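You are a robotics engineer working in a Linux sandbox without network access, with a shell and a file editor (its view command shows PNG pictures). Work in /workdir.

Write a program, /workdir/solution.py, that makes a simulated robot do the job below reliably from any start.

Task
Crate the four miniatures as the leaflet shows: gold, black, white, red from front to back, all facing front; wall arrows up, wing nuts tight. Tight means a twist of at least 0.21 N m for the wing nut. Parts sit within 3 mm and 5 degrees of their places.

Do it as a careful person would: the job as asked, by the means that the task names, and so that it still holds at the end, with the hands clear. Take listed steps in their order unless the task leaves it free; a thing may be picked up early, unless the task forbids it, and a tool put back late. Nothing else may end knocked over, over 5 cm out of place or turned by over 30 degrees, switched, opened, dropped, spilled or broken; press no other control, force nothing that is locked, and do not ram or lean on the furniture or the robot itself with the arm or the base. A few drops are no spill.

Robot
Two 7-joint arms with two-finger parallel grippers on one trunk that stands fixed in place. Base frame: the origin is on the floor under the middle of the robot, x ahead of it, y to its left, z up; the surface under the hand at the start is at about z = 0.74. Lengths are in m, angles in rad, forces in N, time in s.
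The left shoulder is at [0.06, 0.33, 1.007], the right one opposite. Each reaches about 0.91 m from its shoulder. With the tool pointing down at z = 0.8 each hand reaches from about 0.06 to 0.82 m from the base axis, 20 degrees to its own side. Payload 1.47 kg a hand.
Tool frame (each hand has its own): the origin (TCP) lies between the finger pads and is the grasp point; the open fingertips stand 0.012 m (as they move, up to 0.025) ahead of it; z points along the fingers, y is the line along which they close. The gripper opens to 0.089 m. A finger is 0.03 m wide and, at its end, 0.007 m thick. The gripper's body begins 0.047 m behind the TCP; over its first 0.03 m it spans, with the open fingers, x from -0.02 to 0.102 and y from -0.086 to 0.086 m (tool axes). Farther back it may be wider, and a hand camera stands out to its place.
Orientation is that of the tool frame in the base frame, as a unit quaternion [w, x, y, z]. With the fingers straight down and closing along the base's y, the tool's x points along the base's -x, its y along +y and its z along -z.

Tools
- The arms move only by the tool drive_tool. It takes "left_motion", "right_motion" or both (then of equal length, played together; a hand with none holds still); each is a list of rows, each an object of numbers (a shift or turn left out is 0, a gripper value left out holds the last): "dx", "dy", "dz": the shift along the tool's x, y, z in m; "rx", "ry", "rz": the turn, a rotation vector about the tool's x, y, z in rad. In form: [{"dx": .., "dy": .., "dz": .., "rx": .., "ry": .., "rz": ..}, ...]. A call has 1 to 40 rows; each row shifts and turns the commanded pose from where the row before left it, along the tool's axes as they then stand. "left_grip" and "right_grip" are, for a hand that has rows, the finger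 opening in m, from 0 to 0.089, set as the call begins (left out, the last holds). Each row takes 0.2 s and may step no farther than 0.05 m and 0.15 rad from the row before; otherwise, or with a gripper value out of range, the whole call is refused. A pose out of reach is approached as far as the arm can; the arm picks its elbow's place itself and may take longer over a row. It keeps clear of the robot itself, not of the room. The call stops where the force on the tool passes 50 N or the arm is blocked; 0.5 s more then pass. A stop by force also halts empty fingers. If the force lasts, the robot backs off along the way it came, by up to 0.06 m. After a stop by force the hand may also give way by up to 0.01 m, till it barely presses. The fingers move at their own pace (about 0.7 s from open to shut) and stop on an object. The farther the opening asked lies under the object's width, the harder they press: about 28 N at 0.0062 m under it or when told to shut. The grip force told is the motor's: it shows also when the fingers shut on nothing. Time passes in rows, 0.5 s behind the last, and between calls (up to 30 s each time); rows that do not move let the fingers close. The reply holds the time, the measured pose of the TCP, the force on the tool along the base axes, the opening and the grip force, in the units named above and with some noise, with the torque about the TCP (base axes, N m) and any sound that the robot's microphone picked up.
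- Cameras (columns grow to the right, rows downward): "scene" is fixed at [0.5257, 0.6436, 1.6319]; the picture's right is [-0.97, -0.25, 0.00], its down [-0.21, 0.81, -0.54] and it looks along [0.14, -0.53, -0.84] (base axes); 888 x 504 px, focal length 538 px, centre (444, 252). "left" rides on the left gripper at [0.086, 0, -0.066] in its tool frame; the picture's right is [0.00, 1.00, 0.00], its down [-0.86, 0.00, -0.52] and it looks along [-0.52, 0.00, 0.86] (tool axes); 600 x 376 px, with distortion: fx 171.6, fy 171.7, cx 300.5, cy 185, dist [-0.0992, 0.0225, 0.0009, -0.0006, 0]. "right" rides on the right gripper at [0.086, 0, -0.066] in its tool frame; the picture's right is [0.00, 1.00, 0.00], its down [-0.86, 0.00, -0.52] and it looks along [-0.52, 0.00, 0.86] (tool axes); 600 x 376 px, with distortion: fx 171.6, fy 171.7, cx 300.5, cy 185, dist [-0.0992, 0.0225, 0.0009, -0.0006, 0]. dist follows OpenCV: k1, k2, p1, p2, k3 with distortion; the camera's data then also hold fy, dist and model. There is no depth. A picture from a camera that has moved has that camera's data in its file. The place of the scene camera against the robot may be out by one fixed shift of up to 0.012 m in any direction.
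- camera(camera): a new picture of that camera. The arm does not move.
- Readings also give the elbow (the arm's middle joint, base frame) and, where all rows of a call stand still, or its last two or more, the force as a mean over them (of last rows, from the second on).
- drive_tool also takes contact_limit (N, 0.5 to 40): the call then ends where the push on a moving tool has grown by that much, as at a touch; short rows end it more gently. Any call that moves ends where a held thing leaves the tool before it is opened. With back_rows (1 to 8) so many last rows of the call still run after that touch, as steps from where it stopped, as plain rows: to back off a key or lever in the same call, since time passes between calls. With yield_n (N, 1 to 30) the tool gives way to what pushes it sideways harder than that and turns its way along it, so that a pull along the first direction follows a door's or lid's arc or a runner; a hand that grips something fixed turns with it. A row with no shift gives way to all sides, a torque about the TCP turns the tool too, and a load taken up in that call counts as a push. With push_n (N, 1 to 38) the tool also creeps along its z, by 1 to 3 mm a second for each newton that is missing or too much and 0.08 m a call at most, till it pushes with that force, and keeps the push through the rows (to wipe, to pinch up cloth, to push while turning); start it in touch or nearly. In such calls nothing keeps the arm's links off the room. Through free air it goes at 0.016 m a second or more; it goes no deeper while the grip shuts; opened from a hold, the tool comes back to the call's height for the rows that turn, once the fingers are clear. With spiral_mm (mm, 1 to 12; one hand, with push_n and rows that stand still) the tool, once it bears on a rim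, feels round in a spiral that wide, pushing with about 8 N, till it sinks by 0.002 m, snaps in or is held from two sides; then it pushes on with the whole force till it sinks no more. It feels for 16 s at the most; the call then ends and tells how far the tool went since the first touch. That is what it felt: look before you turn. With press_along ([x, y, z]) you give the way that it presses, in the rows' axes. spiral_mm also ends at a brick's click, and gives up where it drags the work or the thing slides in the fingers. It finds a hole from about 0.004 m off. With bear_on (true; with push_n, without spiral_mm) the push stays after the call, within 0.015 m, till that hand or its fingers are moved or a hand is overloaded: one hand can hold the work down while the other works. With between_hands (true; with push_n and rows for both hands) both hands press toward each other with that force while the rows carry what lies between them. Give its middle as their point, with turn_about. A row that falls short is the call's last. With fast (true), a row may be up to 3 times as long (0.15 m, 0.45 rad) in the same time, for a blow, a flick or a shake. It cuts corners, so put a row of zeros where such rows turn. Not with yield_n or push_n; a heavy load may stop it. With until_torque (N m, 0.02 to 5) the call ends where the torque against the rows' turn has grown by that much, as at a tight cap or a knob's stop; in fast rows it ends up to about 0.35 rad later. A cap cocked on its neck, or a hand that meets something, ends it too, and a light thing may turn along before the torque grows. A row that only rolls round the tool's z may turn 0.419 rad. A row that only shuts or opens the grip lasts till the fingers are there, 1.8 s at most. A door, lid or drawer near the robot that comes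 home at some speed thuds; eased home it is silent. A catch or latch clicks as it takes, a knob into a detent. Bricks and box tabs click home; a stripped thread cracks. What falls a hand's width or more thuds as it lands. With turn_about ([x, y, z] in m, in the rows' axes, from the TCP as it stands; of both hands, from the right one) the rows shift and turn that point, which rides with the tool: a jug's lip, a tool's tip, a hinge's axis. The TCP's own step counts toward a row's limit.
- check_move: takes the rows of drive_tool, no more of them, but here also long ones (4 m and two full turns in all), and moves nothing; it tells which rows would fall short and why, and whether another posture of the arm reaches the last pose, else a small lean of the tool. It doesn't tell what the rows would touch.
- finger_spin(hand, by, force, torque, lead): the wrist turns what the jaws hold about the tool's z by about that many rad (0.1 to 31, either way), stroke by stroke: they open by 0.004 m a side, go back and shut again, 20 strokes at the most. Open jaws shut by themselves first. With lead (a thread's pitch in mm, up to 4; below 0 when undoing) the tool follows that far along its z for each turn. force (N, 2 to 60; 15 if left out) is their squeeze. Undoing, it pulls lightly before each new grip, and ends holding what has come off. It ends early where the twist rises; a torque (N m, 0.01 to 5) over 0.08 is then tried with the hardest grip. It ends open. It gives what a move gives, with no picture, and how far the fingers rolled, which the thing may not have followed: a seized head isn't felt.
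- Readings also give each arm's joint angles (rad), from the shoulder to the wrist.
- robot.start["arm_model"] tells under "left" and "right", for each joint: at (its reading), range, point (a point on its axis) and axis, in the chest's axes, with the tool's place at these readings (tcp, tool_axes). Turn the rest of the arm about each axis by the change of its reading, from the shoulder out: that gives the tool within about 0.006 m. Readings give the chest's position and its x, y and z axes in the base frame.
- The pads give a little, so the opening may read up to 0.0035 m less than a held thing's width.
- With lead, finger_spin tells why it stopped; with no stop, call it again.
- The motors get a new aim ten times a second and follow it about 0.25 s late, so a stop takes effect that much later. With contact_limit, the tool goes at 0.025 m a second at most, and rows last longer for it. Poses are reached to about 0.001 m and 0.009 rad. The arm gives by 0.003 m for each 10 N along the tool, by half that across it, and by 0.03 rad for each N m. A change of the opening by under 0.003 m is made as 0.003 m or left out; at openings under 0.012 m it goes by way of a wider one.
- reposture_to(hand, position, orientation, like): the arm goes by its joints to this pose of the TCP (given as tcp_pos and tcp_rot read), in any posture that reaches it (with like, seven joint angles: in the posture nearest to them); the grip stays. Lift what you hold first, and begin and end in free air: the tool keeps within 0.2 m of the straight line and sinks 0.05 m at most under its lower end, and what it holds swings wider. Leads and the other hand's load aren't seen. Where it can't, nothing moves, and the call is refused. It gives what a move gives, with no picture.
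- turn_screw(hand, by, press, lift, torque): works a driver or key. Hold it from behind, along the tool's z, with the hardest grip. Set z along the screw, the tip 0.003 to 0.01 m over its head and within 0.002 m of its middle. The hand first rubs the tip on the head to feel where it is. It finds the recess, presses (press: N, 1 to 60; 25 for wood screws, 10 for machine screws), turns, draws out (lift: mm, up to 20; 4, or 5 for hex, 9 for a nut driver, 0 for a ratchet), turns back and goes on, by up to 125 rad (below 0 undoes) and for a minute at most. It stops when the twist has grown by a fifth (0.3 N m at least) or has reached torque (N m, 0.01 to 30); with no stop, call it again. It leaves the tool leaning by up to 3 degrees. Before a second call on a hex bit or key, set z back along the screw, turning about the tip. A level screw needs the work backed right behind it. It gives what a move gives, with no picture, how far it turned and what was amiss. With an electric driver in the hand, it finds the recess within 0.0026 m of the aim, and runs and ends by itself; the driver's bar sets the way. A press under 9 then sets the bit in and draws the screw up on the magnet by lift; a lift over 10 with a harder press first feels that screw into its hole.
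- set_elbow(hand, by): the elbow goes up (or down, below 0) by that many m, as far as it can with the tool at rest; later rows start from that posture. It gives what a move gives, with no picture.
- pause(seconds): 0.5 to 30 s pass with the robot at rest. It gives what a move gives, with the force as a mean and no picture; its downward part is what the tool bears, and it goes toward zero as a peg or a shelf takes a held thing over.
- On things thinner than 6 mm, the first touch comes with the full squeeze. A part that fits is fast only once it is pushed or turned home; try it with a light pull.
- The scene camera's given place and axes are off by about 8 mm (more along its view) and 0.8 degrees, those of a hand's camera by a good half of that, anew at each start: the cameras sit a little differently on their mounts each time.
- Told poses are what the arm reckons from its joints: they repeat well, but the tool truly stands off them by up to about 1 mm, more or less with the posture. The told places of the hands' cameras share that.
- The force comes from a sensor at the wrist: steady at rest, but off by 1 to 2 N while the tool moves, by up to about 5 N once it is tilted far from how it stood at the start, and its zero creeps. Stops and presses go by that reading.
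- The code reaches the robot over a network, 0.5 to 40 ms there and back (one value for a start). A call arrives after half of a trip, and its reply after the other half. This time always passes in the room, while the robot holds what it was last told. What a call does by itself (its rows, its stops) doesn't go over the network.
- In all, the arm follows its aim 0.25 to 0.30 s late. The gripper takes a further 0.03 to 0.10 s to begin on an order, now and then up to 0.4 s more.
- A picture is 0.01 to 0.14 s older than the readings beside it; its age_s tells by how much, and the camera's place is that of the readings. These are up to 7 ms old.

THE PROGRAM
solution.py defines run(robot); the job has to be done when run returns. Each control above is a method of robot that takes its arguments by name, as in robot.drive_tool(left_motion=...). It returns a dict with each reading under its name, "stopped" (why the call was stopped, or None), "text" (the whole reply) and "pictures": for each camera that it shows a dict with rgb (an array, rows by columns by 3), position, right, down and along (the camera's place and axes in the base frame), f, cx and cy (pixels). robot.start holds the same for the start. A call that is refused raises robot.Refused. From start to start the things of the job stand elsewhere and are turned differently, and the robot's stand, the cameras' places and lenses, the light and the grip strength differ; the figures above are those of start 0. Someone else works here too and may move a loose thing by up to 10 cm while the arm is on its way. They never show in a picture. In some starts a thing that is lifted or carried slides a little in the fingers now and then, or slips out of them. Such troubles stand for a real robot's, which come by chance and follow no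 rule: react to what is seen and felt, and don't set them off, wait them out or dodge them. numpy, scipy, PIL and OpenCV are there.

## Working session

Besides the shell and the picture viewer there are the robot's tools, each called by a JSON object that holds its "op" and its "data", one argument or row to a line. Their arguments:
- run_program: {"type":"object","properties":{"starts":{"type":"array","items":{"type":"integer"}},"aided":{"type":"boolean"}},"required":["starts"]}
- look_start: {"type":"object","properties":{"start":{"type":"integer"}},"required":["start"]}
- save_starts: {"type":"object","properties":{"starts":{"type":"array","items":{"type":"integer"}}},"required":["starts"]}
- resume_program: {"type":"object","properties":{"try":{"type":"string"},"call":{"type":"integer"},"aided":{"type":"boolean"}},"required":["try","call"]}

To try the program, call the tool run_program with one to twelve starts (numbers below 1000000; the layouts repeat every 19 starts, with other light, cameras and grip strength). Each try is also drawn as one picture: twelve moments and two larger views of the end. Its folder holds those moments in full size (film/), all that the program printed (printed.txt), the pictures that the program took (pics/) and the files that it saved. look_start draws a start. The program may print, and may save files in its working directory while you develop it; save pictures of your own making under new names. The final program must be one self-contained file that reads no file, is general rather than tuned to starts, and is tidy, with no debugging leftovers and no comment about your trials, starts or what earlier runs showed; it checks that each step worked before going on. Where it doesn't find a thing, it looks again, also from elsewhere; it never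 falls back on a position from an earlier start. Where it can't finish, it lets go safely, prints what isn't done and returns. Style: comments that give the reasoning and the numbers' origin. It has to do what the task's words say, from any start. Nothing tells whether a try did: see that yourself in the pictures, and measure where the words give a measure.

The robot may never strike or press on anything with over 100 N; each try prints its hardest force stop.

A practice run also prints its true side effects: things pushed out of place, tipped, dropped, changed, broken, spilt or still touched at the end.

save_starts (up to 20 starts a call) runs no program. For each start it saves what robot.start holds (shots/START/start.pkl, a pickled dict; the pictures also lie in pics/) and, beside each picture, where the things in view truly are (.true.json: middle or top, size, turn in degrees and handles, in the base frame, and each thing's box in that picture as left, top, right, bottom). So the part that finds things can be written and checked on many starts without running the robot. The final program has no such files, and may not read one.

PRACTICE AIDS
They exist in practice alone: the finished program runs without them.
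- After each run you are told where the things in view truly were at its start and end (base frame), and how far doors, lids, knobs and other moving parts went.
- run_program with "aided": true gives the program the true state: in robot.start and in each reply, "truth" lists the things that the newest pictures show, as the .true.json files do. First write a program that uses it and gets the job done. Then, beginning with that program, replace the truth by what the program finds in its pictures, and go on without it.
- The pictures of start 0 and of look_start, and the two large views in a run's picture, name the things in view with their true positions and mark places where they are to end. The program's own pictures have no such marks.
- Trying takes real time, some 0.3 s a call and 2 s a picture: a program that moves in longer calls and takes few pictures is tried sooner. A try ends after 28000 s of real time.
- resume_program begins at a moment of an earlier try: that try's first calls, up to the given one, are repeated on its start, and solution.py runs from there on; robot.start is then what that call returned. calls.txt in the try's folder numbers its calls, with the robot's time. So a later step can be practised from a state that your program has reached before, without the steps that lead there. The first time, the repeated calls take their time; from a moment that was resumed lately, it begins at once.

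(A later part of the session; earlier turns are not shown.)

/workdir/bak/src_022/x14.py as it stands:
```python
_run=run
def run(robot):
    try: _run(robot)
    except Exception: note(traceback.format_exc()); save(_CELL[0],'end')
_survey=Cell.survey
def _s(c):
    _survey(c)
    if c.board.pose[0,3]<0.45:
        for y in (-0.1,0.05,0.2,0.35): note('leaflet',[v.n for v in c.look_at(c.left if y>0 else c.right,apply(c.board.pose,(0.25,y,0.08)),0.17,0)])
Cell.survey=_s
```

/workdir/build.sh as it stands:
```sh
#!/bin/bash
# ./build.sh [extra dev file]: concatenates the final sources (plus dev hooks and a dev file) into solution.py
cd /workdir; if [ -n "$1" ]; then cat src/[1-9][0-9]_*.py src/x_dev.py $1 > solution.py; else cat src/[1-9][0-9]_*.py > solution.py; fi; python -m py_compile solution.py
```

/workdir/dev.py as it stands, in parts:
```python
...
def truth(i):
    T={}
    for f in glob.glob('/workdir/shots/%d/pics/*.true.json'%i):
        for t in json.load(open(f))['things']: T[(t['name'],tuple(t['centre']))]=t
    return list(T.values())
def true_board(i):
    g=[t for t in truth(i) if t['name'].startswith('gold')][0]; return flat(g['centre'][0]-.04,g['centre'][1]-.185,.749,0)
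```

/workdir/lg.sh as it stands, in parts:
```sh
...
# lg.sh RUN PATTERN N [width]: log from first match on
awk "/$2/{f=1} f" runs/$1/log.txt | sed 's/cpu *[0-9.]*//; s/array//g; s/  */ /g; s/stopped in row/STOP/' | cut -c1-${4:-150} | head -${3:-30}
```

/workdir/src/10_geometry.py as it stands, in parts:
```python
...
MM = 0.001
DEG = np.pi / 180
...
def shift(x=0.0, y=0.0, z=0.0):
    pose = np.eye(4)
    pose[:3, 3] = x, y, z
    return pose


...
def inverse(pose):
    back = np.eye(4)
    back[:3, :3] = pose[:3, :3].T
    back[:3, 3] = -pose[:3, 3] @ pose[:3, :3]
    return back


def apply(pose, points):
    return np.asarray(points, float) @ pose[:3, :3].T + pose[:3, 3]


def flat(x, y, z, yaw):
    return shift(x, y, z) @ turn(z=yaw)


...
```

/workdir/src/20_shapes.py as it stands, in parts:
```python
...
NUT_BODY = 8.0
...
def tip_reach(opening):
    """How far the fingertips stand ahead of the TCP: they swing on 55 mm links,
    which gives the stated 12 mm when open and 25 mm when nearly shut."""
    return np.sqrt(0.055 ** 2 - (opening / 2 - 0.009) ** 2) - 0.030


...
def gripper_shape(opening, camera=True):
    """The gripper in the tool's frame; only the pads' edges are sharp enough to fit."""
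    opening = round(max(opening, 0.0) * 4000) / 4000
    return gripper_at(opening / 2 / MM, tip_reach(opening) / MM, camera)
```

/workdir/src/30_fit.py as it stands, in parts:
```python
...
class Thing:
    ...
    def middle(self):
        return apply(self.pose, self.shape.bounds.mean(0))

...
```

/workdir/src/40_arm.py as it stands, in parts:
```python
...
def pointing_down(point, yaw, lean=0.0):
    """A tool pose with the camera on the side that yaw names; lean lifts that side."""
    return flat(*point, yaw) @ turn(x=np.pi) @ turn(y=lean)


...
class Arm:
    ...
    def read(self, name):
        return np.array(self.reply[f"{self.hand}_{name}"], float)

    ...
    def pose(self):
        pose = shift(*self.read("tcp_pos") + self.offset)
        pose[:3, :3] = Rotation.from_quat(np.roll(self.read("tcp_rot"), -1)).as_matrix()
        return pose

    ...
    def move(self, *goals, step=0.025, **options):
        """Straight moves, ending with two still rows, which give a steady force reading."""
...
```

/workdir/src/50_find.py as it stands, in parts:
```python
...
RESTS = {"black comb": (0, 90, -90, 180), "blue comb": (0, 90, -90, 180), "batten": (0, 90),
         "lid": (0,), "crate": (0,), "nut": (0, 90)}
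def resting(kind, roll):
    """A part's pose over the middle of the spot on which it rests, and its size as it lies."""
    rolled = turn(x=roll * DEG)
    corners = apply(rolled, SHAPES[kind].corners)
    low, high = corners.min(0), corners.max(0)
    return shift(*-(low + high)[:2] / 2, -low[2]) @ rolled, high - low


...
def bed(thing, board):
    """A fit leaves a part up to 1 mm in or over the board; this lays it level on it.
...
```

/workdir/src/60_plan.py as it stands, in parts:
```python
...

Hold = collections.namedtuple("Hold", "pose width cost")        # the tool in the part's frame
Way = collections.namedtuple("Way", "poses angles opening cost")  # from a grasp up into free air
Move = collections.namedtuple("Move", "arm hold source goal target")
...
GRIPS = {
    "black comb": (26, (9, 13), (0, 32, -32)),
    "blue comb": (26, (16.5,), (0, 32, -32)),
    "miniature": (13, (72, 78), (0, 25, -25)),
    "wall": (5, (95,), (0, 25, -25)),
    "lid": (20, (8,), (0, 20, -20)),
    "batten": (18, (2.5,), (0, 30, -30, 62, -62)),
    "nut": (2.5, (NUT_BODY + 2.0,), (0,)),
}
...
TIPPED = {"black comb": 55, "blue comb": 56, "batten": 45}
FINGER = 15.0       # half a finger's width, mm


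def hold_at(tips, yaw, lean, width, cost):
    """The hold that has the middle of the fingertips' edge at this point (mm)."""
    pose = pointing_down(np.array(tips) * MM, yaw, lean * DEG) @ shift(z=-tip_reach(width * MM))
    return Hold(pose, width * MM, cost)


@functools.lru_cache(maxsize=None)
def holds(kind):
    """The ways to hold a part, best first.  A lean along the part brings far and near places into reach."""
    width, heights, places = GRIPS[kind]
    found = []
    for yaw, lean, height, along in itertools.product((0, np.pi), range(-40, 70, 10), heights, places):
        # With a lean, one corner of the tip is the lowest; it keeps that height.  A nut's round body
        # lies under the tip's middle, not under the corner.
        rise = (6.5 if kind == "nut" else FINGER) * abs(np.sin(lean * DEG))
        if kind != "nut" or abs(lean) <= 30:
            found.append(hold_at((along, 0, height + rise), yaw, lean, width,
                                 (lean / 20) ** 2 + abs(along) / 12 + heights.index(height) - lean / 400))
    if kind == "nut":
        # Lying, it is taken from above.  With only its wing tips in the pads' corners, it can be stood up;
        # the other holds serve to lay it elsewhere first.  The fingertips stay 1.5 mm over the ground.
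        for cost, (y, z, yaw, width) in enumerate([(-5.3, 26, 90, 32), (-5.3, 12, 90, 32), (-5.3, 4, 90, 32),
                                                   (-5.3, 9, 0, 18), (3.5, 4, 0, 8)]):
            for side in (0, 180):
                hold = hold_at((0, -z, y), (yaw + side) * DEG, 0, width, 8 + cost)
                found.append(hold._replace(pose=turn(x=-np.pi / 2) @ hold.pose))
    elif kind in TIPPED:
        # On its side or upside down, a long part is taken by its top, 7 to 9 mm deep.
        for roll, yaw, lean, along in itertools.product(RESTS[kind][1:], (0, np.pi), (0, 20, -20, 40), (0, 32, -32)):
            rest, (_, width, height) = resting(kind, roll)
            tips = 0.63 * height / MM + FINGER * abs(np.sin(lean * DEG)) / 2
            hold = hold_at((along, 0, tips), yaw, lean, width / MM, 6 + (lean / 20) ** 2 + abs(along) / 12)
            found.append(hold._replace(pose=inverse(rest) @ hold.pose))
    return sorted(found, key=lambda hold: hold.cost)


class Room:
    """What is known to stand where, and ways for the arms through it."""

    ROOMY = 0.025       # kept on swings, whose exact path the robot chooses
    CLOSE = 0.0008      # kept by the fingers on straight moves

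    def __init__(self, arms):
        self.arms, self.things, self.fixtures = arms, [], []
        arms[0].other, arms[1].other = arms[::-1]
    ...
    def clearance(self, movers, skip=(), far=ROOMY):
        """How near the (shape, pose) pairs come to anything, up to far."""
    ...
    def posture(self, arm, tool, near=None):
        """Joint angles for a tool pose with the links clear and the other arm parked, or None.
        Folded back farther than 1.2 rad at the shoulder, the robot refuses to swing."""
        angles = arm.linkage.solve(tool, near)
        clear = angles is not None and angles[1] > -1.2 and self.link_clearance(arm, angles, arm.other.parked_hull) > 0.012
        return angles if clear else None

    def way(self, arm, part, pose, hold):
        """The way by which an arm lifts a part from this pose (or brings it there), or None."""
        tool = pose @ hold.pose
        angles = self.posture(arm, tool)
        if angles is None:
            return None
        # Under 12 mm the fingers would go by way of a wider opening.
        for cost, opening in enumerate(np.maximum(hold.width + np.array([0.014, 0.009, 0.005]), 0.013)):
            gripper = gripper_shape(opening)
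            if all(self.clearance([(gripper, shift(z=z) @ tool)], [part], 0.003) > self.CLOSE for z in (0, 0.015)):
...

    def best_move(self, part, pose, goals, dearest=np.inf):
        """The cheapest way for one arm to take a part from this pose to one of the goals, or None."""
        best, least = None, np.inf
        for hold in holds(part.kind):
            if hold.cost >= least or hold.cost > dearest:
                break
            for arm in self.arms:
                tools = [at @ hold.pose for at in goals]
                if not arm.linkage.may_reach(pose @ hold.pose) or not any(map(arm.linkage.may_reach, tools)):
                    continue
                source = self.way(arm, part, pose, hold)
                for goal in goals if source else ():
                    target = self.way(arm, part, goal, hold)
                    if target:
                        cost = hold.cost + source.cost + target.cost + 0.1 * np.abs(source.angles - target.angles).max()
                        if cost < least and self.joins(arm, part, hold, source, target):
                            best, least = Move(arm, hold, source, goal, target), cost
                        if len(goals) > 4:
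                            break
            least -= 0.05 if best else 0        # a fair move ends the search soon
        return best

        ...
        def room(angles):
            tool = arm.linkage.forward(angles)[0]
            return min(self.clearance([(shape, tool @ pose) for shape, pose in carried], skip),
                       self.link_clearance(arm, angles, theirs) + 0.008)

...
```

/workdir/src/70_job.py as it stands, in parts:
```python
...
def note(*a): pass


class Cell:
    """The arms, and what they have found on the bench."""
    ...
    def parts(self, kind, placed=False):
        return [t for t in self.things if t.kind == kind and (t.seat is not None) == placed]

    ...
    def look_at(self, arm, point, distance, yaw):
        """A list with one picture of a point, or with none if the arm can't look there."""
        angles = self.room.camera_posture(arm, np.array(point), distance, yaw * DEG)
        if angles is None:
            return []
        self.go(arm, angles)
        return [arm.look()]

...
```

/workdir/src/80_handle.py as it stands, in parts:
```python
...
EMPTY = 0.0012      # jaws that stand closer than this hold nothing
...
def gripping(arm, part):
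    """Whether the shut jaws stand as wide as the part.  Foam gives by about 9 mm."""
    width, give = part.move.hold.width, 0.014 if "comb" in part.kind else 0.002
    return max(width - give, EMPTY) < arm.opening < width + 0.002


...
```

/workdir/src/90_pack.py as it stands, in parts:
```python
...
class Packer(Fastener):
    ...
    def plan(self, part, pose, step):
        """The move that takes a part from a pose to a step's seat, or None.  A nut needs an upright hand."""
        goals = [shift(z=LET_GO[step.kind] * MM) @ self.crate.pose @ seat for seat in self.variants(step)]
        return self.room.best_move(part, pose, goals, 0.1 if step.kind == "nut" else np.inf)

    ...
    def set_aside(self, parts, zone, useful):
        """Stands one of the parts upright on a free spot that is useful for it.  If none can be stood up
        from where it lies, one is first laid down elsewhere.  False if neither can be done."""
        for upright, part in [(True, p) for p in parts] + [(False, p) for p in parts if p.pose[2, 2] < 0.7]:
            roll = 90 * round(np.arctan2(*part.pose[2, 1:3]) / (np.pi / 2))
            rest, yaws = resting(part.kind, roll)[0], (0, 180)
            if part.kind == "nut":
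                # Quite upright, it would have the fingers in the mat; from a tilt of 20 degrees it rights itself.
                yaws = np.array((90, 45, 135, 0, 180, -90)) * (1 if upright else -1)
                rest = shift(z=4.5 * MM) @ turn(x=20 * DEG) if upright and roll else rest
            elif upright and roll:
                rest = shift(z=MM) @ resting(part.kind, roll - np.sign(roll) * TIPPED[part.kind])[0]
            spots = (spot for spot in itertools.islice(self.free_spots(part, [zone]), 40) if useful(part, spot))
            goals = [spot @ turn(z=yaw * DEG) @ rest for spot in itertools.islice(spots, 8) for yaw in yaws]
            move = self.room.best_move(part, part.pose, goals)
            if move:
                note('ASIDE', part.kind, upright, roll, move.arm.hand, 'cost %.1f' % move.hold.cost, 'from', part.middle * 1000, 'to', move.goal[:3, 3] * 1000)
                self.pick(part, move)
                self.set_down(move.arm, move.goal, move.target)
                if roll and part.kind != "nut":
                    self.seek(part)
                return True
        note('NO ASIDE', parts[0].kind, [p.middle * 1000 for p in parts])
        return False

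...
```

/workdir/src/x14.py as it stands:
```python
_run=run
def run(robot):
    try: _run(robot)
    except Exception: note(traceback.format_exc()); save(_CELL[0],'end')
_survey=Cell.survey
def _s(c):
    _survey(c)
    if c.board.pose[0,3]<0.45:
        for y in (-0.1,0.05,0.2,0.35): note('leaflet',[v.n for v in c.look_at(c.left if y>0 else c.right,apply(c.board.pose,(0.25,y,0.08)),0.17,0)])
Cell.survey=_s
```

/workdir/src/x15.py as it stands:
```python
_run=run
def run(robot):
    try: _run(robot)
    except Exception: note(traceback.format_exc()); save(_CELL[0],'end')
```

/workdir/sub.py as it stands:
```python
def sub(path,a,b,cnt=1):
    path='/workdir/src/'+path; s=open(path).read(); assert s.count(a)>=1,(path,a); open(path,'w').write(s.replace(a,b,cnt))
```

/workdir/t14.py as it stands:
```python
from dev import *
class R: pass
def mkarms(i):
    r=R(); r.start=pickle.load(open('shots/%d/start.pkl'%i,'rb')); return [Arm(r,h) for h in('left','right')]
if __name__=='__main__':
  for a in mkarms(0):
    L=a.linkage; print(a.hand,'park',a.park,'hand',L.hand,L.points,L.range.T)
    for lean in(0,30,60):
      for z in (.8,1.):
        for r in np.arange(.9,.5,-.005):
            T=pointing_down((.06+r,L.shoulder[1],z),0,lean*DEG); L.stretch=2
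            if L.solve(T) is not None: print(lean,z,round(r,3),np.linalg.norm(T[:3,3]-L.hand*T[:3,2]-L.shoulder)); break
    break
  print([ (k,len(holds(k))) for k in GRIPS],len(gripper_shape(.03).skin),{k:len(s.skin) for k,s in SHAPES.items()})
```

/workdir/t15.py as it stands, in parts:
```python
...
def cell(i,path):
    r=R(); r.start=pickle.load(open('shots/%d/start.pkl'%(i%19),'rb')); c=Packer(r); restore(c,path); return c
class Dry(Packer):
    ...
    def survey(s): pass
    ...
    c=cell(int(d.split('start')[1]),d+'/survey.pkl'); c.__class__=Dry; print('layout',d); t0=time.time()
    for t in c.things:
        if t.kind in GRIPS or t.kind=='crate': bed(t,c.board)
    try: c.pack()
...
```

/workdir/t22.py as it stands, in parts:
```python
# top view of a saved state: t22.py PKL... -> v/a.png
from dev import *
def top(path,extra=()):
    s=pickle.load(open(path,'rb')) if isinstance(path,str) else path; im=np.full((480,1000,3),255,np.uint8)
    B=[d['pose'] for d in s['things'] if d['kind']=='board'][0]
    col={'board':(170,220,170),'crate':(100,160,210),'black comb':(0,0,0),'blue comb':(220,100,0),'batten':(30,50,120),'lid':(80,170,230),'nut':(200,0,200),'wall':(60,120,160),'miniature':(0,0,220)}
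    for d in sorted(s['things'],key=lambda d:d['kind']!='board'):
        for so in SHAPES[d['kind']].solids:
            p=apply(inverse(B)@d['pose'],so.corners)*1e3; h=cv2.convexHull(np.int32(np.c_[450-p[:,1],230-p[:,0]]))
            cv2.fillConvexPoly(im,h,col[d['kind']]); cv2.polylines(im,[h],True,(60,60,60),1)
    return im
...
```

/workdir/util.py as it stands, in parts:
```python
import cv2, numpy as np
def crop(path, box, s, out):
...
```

```bash
cd /workdir && python t22.py runs/022_start45/survey.pkl runs/022_start47/survey.pkl runs/022_start51/survey.pkl runs/012_start12/survey.pkl; python - <<'E'
from t15 import *
c=cell(45,'runs/022_start45/survey.pkl'); print(c.board.pose[:3,3],c.edges)
for t in truth(7):
    if 'nut' in t['name']: print(t['centre'],t['yaw'],t['tilt'],t['foot_top_z'])
for n in c.parts('nut'):
    bed(n,c.board); print(n.middle*1e3,n.pose[:3,2])
n=min(c.parts('nut'),key=lambda n:abs(n.middle[0]-.587)+abs(n.middle[1]+.397))
c.things[:]=[t for t in c.things if t.kind in('board','crate') or t is n]
for h in holds('nut')[-10:]:
    T=n.pose@h.pose; print(h.cost,c.room.posture(c.right,T) is not None,[round(c.room.clearance([(gripper_shape(h.width+o),T)],[n],.003)*1e3,1) for o in(.014,.009,.005)],c.room.way(c.right,n,n.pose,h) is not None)
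E
```

```text
[0.58 0.04 0.75] [np.float64(-0.21199999999999986), np.float64(-0.5999999999999998)]
[0.583, -0.402, 0.748] -106.0 84 [0.734, 0.761]
[ 489.36 -405.6   744.12] [-0.32 -0.95 -0.  ]
[ 519.61 -258.62  753.26] [-0.56 -0.83 -0.  ]
[ 478.1  -319.83  755.41] [ 0. -0.  1.]
[ 587.09 -396.67  746.3 ] [ 0. -0.  1.]
8 False [np.float64(-24.5), np.float64(-24.5), np.float64(-24.5)] False
8 False [np.float64(-25.4), np.float64(-25.4), np.float64(-25.4)] False
9 False [np.float64(-3.4), np.float64(-3.4), np.float64(-3.4)] False
9 False [np.float64(-3.4), np.float64(-3.4), np.float64(-3.4)] False
10 False [np.float64(-2.9), np.float64(-2.9), np.float64(-3.1)] False
10 False [np.float64(-2.9), np.float64(-2.9), np.float64(-3.1)] False
11 False [np.float64(-25.4), np.float64(-25.3), np.float64(-25.1)] False
11 False [np.float64(-25.4), np.float64(-25.3), np.float64(-25.1)] False
12 False [np.float64(-25.0), np.float64(-25.3), np.float64(-25.5)] False
12 False [np.float64(-25.0), np.float64(-25.3), np.float64(-25.5)] False
```

View /workdir/v/a.png

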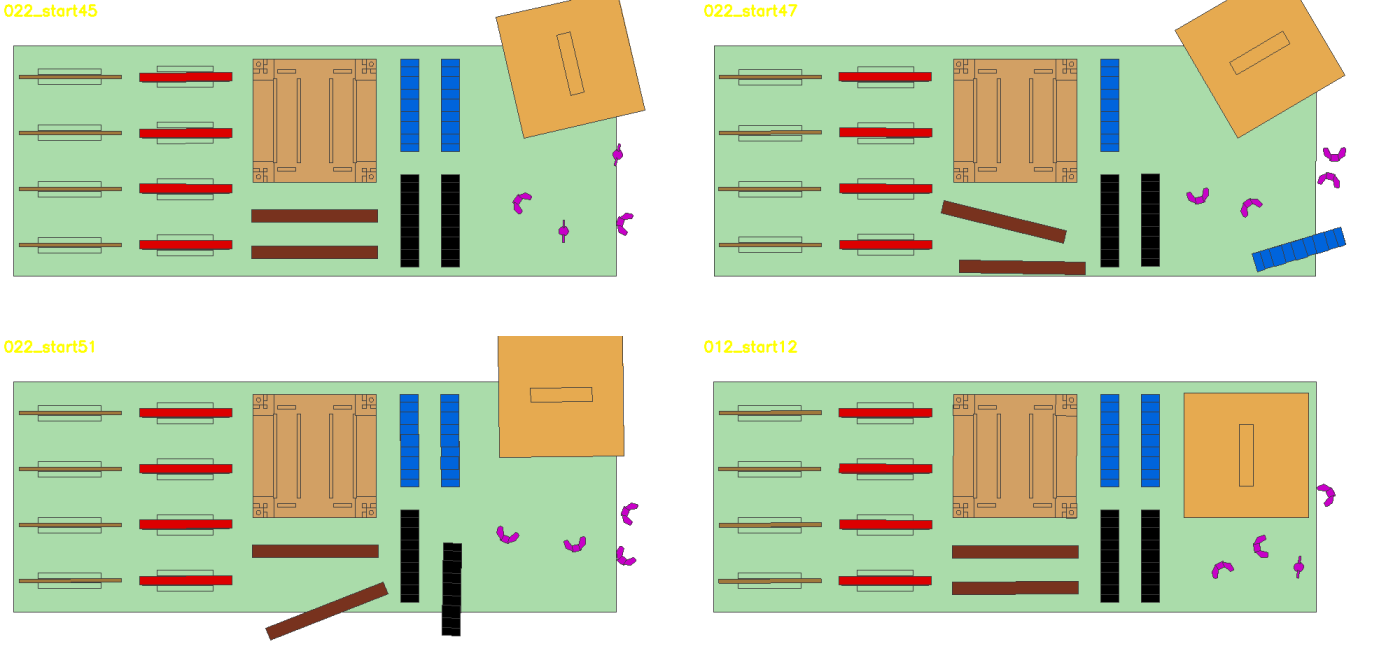

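```bash
cd /workdir && grep -h "closer" runs/022_start45/log.txt | sed 's/cpu *[0-9.]*//; s/  */ /g' | head -5; grep -h "closer" runs/022_start47/log.txt | sed 's/cpu *[0-9.]*//; s/  */ /g'| head -4; python - <<'E'
from dev import *
for i in range(19):
    B=true_board(i); r=[]
    for t in truth(i):
        if 'nut' in t['name']:
            p=apply(inverse(B),t['centre'])*1e3
            if abs(p[1])>405 or abs(p[0])>140: r.append('(%d,%d z%d yaw%d tilt%d h%d)'%(p[0],p[1],p[2],t['yaw'],t['tilt'],1e3*np.diff(t['foot_top_z'])[0]))
    print(i,len([t for t in truth(i) if 'nut' in t['name']]),*r)
E
```

```text
 946.5 closer 0.62 [ 489.36 -405.6 744.7 ] -> [ 488.65 -406.24 744.57] x [ 0.95 -0.32 0. ] z [-0.32 -0.95 -0.03] [138, 139, 140]
 959.0 closer 0.55 [ 519.61 -258.62 753.24] -> [ 521.15 -260.23 753.35] x [ 0.81 -0.54 -0.24] z [-0.56 -0.83 -0.04] [141, 142, 143]
 971.2 closer 0.56 [ 478.1 -319.83 755.33] -> [ 477.88 -319.83 755.88] x [ 1. 0. -0.] z [ 0. -0.01 1. ] [144, 145, 146]
1005.9 closer 0.36 [ 587.09 -396.68 753.07] -> [ 584.9 -403.26 749.46] x [-0.13 -0.99 -0.09] z [-0.99 0.13 0.02] [151, 152, 153]
1017.6 closer 0.54 [ 478. -319.96 755.5 ] -> [ 478.16 -320.35 755.86] x [ 1. -0. -0.] z [ 0. -0.01 1. ] [154, 155, 156]
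 976.4 closer 0.52 [ 636.19 -371.37 745.97] -> [ 636.83 -372.38 746.13] x [0.01 1. 0. ] z [ 1. -0.01 -0.04] [137, 138, 139]
 986.0 closer 0.46 [ 599.73 -364.1 746.04] -> [ 600.26 -364.96 744.43] x [-0.18 -0.98 -0.01] z [-0.98 0.18 0.01] [140, 141, 142]
 998.6 closer 0.56 [ 575.51 -177.11 754.18] -> [ 573.96 -174.37 753.66] x [-0.04 1. -0.06] z [ 0.99 0.03 -0.12] [143, 144, 145]
1010.1 closer 0.39 [ 562.14 -250.76 754.55] -> [ 562.84 -252.53 754.44] x [ 0.61 -0.77 -0.15] z [-0.78 -0.62 -0. ] [146, 147, 148]
0 1
1 1
2 1 (-52,-485 z-2 yaw120 tilt90 h14)
3 1 (3,-455 z-2 yaw-83 tilt90 h14)
4 1
5 1
6 1
7 1 (6,-437 z-1 yaw-106 tilt84 h27)
8 1 (-96,-460 z-2 yaw81 tilt90 h14)
9 1
10 1
11 1
12 1
13 1 (-86,-442 z-3 yaw48 tilt90 h23)
14 1
15 1
16 1
17 1
18 1
```

```bash
cd /workdir && python - <<'E'
from sub import sub
F='60_plan.py'
s=open('src/'+F).read()
s=s.replace('''Hold = collections.namedtuple("Hold", "pose width cost")        # the tool in the part's frame
''','''# The tool in the part's frame; the shut jaws may stand closer than the width by the give.
Hold = collections.namedtuple("Hold", "pose width give cost")
''')
i=s.index('def hold_at'); j=s.index('@functools.lru_cache(maxsize=None)\ndef holds')
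s=s[:i]+'''def hold_at(rest, tips, yaw, lean, width, give, cost):
    """The hold on a part that lies in this pose, with the middle of the fingertips' edge at this point (mm)."""
    tool = pointing_down(np.array(tips) * MM, yaw, lean * DEG) @ shift(z=-tip_reach(width * MM))
    return Hold(inverse(rest) @ tool, width * MM, give * MM, cost)


'''+s[j:]
i=s.index('    width, heights, places = GRIPS[kind]'); j=s.index('class Room')
s=s[:i]+'''    width, heights, places = GRIPS[kind]
    found, give = [], 14 if "comb" in kind else 2       # foam gives by about 9 mm
    for yaw, lean, height, along in itertools.product((0, np.pi), range(-40, 70, 10), heights, places):
        # With a lean, one corner of the tip is the lowest; it keeps that height.
        if kind != "nut" or lean == 0:
            found.append(hold_at(np.eye(4), (along, 0, height + FINGER * abs(np.sin(lean * DEG))), yaw, lean, width, give,
                                 (lean / 20) ** 2 + abs(along) / 12 + heights.index(height) - lean / 400))
    if kind == "nut":
        # Lying, with only its wing tips in the pads' corners, it can be stood up.
        rest = resting(kind, 90)[0]
        found += [hold_at(rest, (0, -17, 1.5), yaw * DEG, 0, 32, give, 6) for yaw in (90, -90)]
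        # Where the board's edge or a neighbour forbids that, any pinch will do to lay it elsewhere.
        for yaw, aside in itertools.product(np.arange(12) * np.pi / 6, (0, 6, -6, 11, -11)):
            found.append(hold_at(rest, (aside * np.cos(yaw), aside * np.sin(yaw), 1.5), yaw, 0, 32, 30,
                                 PINCH + abs(aside) / 6 + abs(np.cos(yaw)) + abs(np.sin(2 * yaw))))
    elif kind in TIPPED:
        # On its side or upside down, a long part is taken by its top, 7 to 9 mm deep.
        for roll, yaw, lean, along in itertools.product(RESTS[kind][1:], (0, np.pi), (0, 20, -20, 40), (0, 32, -32)):
            rest, (_, width, height) = resting(kind, roll)
            tips = 0.63 * height / MM + FINGER * abs(np.sin(lean * DEG)) / 2
            found.append(hold_at(rest, (along, 0, tips), yaw, lean, width / MM, give, 6 + (lean / 20) ** 2 + abs(along) / 12))
    return sorted(found, key=lambda hold: hold.cost)


'''+s[j:]
s=s.replace('''FINGER = 15.0 ''','''PINCH = 20.0        # holds that cost this much leave it open how the part sits in the fingers
FINGER = 15.0 ''').replace('(NUT_BODY + 2.0,)','(NUT_BODY + 2, NUT_BODY + 3.5)')
s=s.replace('def best_move(self, part, pose, goals, dearest=np.inf):','def best_move(self, part, pose, goals, dearest=PINCH):').replace('if hold.cost >= least or hold.cost > dearest:','if hold.cost >= min(least, dearest):')
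open('src/'+F,'w').write(s)
F='80_handle.py'
sub(F,'''    """Whether the shut jaws stand as wide as the part.  Foam gives by about 9 mm."""
    width, give = part.move.hold.width, 0.014 if "comb" in part.kind else 0.002
    return max(width - give, EMPTY) < arm.opening < width + 0.002
''','''    """Whether the shut jaws stand as wide as the part."""
    hold = part.move.hold
    return max(hold.width - hold.give, EMPTY) < arm.opening < hold.width + 0.002
''')
F='90_pack.py'
sub(F,'''or None.  A nut needs an upright hand."""''','''or None."""''')
sub(F,'goals, 0.1 if step.kind == "nut" else np.inf)','goals) if pose[2, 2] > 0.7 else None')
sub(F,'move = self.room.best_move(part, part.pose, goals)\n            if move:\n                note(\'ASIDE','move = self.room.best_move(part, part.pose, goals, PINCH if upright else np.inf)\n            if move:\n                note(\'ASIDE')
sub('../t15.py',"    for t in c.things:\n        if t.kind in GRIPS","    for t,k in zip(c.parts('miniature'),('black','red','gold','white')): t.colour=k\n    if d[-2:]=='45': c.parts('nut')[3].pose=flat(.5849,-.4033,.74,-1.7)@resting('nut',90)[0]\n    for t in c.things:\n        if t.kind in GRIPS")
E
./build.sh src/x15.py && (python t15.py runs/022_start{40,42,43,44,45} > v/d1.txt 2>&1 & python t15.py runs/022_start{47,51} runs/012_start{8,12} > v/d2.txt 2>&1; wait; cat v/d1.txt v/d2.txt | sed 's/  */ /g; s/\.[0-9]*\( \|\]\)/\1/g' | grep -v "^PULL\|drag (\|ASIDE nut True 90 right cost 6" | cut -c1-130)
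```

```text
layout runs/022_start40
ASIDE nut False 90 right cost 6 from [ 388 -435 754] to [ 446 -234 754]
cpu 26
layout runs/022_start42
ASIDE batten True 0 left cost 0 from [448 85 754] to [447 -44 748]
ASIDE nut False 90 right cost 20 from [ 426 -382 746] to [ 456 -134 755]
ASIDE nut False 90 right cost 21 from [ 491 -365 746] to [ 456 -134 755]
cpu 30
layout runs/022_start43
ASIDE black comb True 0 left cost 2 from [356 2 761] to [347 -74 748]
cpu 26
layout runs/022_start44
ASIDE nut False 90 right cost 20 from [ 283 -135 745] to [ 446 -134 754]
cpu 19
layout runs/022_start45
ASIDE batten True 0 right cost 0 from [499 35 752] to [ 438 -164 746]
ASIDE nut False 90 right cost 22 from [ 584 -403 744] to [ 447 -184 753]
cpu 19
layout runs/022_start47
ASIDE batten True 0 left cost 0 from [539 101 753] to [ 526 -104 747]
ASIDE batten True 0 right cost 0 from [474 74 753] to [ 486 -104 747]
ASIDE nut False 90 right cost 21 from [ 636 -371 745] to [ 495 -134 754]
ASIDE nut False 90 right cost 22 from [ 599 -364 745] to [ 495 -134 754]
cpu 32
layout runs/022_start51
ASIDE nut False 90 right cost 23 from [ 389 -357 745] to [ 445 -135 754]
cpu 23
layout runs/012_start8
NO ASIDE batten [array([275.17, 224.83, 753 ])]
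ASIDE nut False 90 right cost 6 from [ 364 -330 755] to [ 456 -184 755]
cpu 28
layout runs/012_start12
ASIDE nut False 90 right cost 21 from [ 531 -460 745] to [ 456 -234 753]
cpu 21
```

```bash
cd /workdir && cat src/x15.py > src/x14.py && cat >> src/x14.py <<'E'
_refine=Cell.refine
def _s(c,*a):
    _refine(c,*a)
    if c.board.pose[0,3]<0.45:
        for y in (-0.15,0.0,0.15): note('leaflet',[v.n for v in c.look_at(c.left if y>0.1 else c.right,apply(c.board.pose,(0.36,y,0.22)),0.2,0)])
Cell.refine=_s
E
./build.sh src/x14.py
```

```text
(no output)
```

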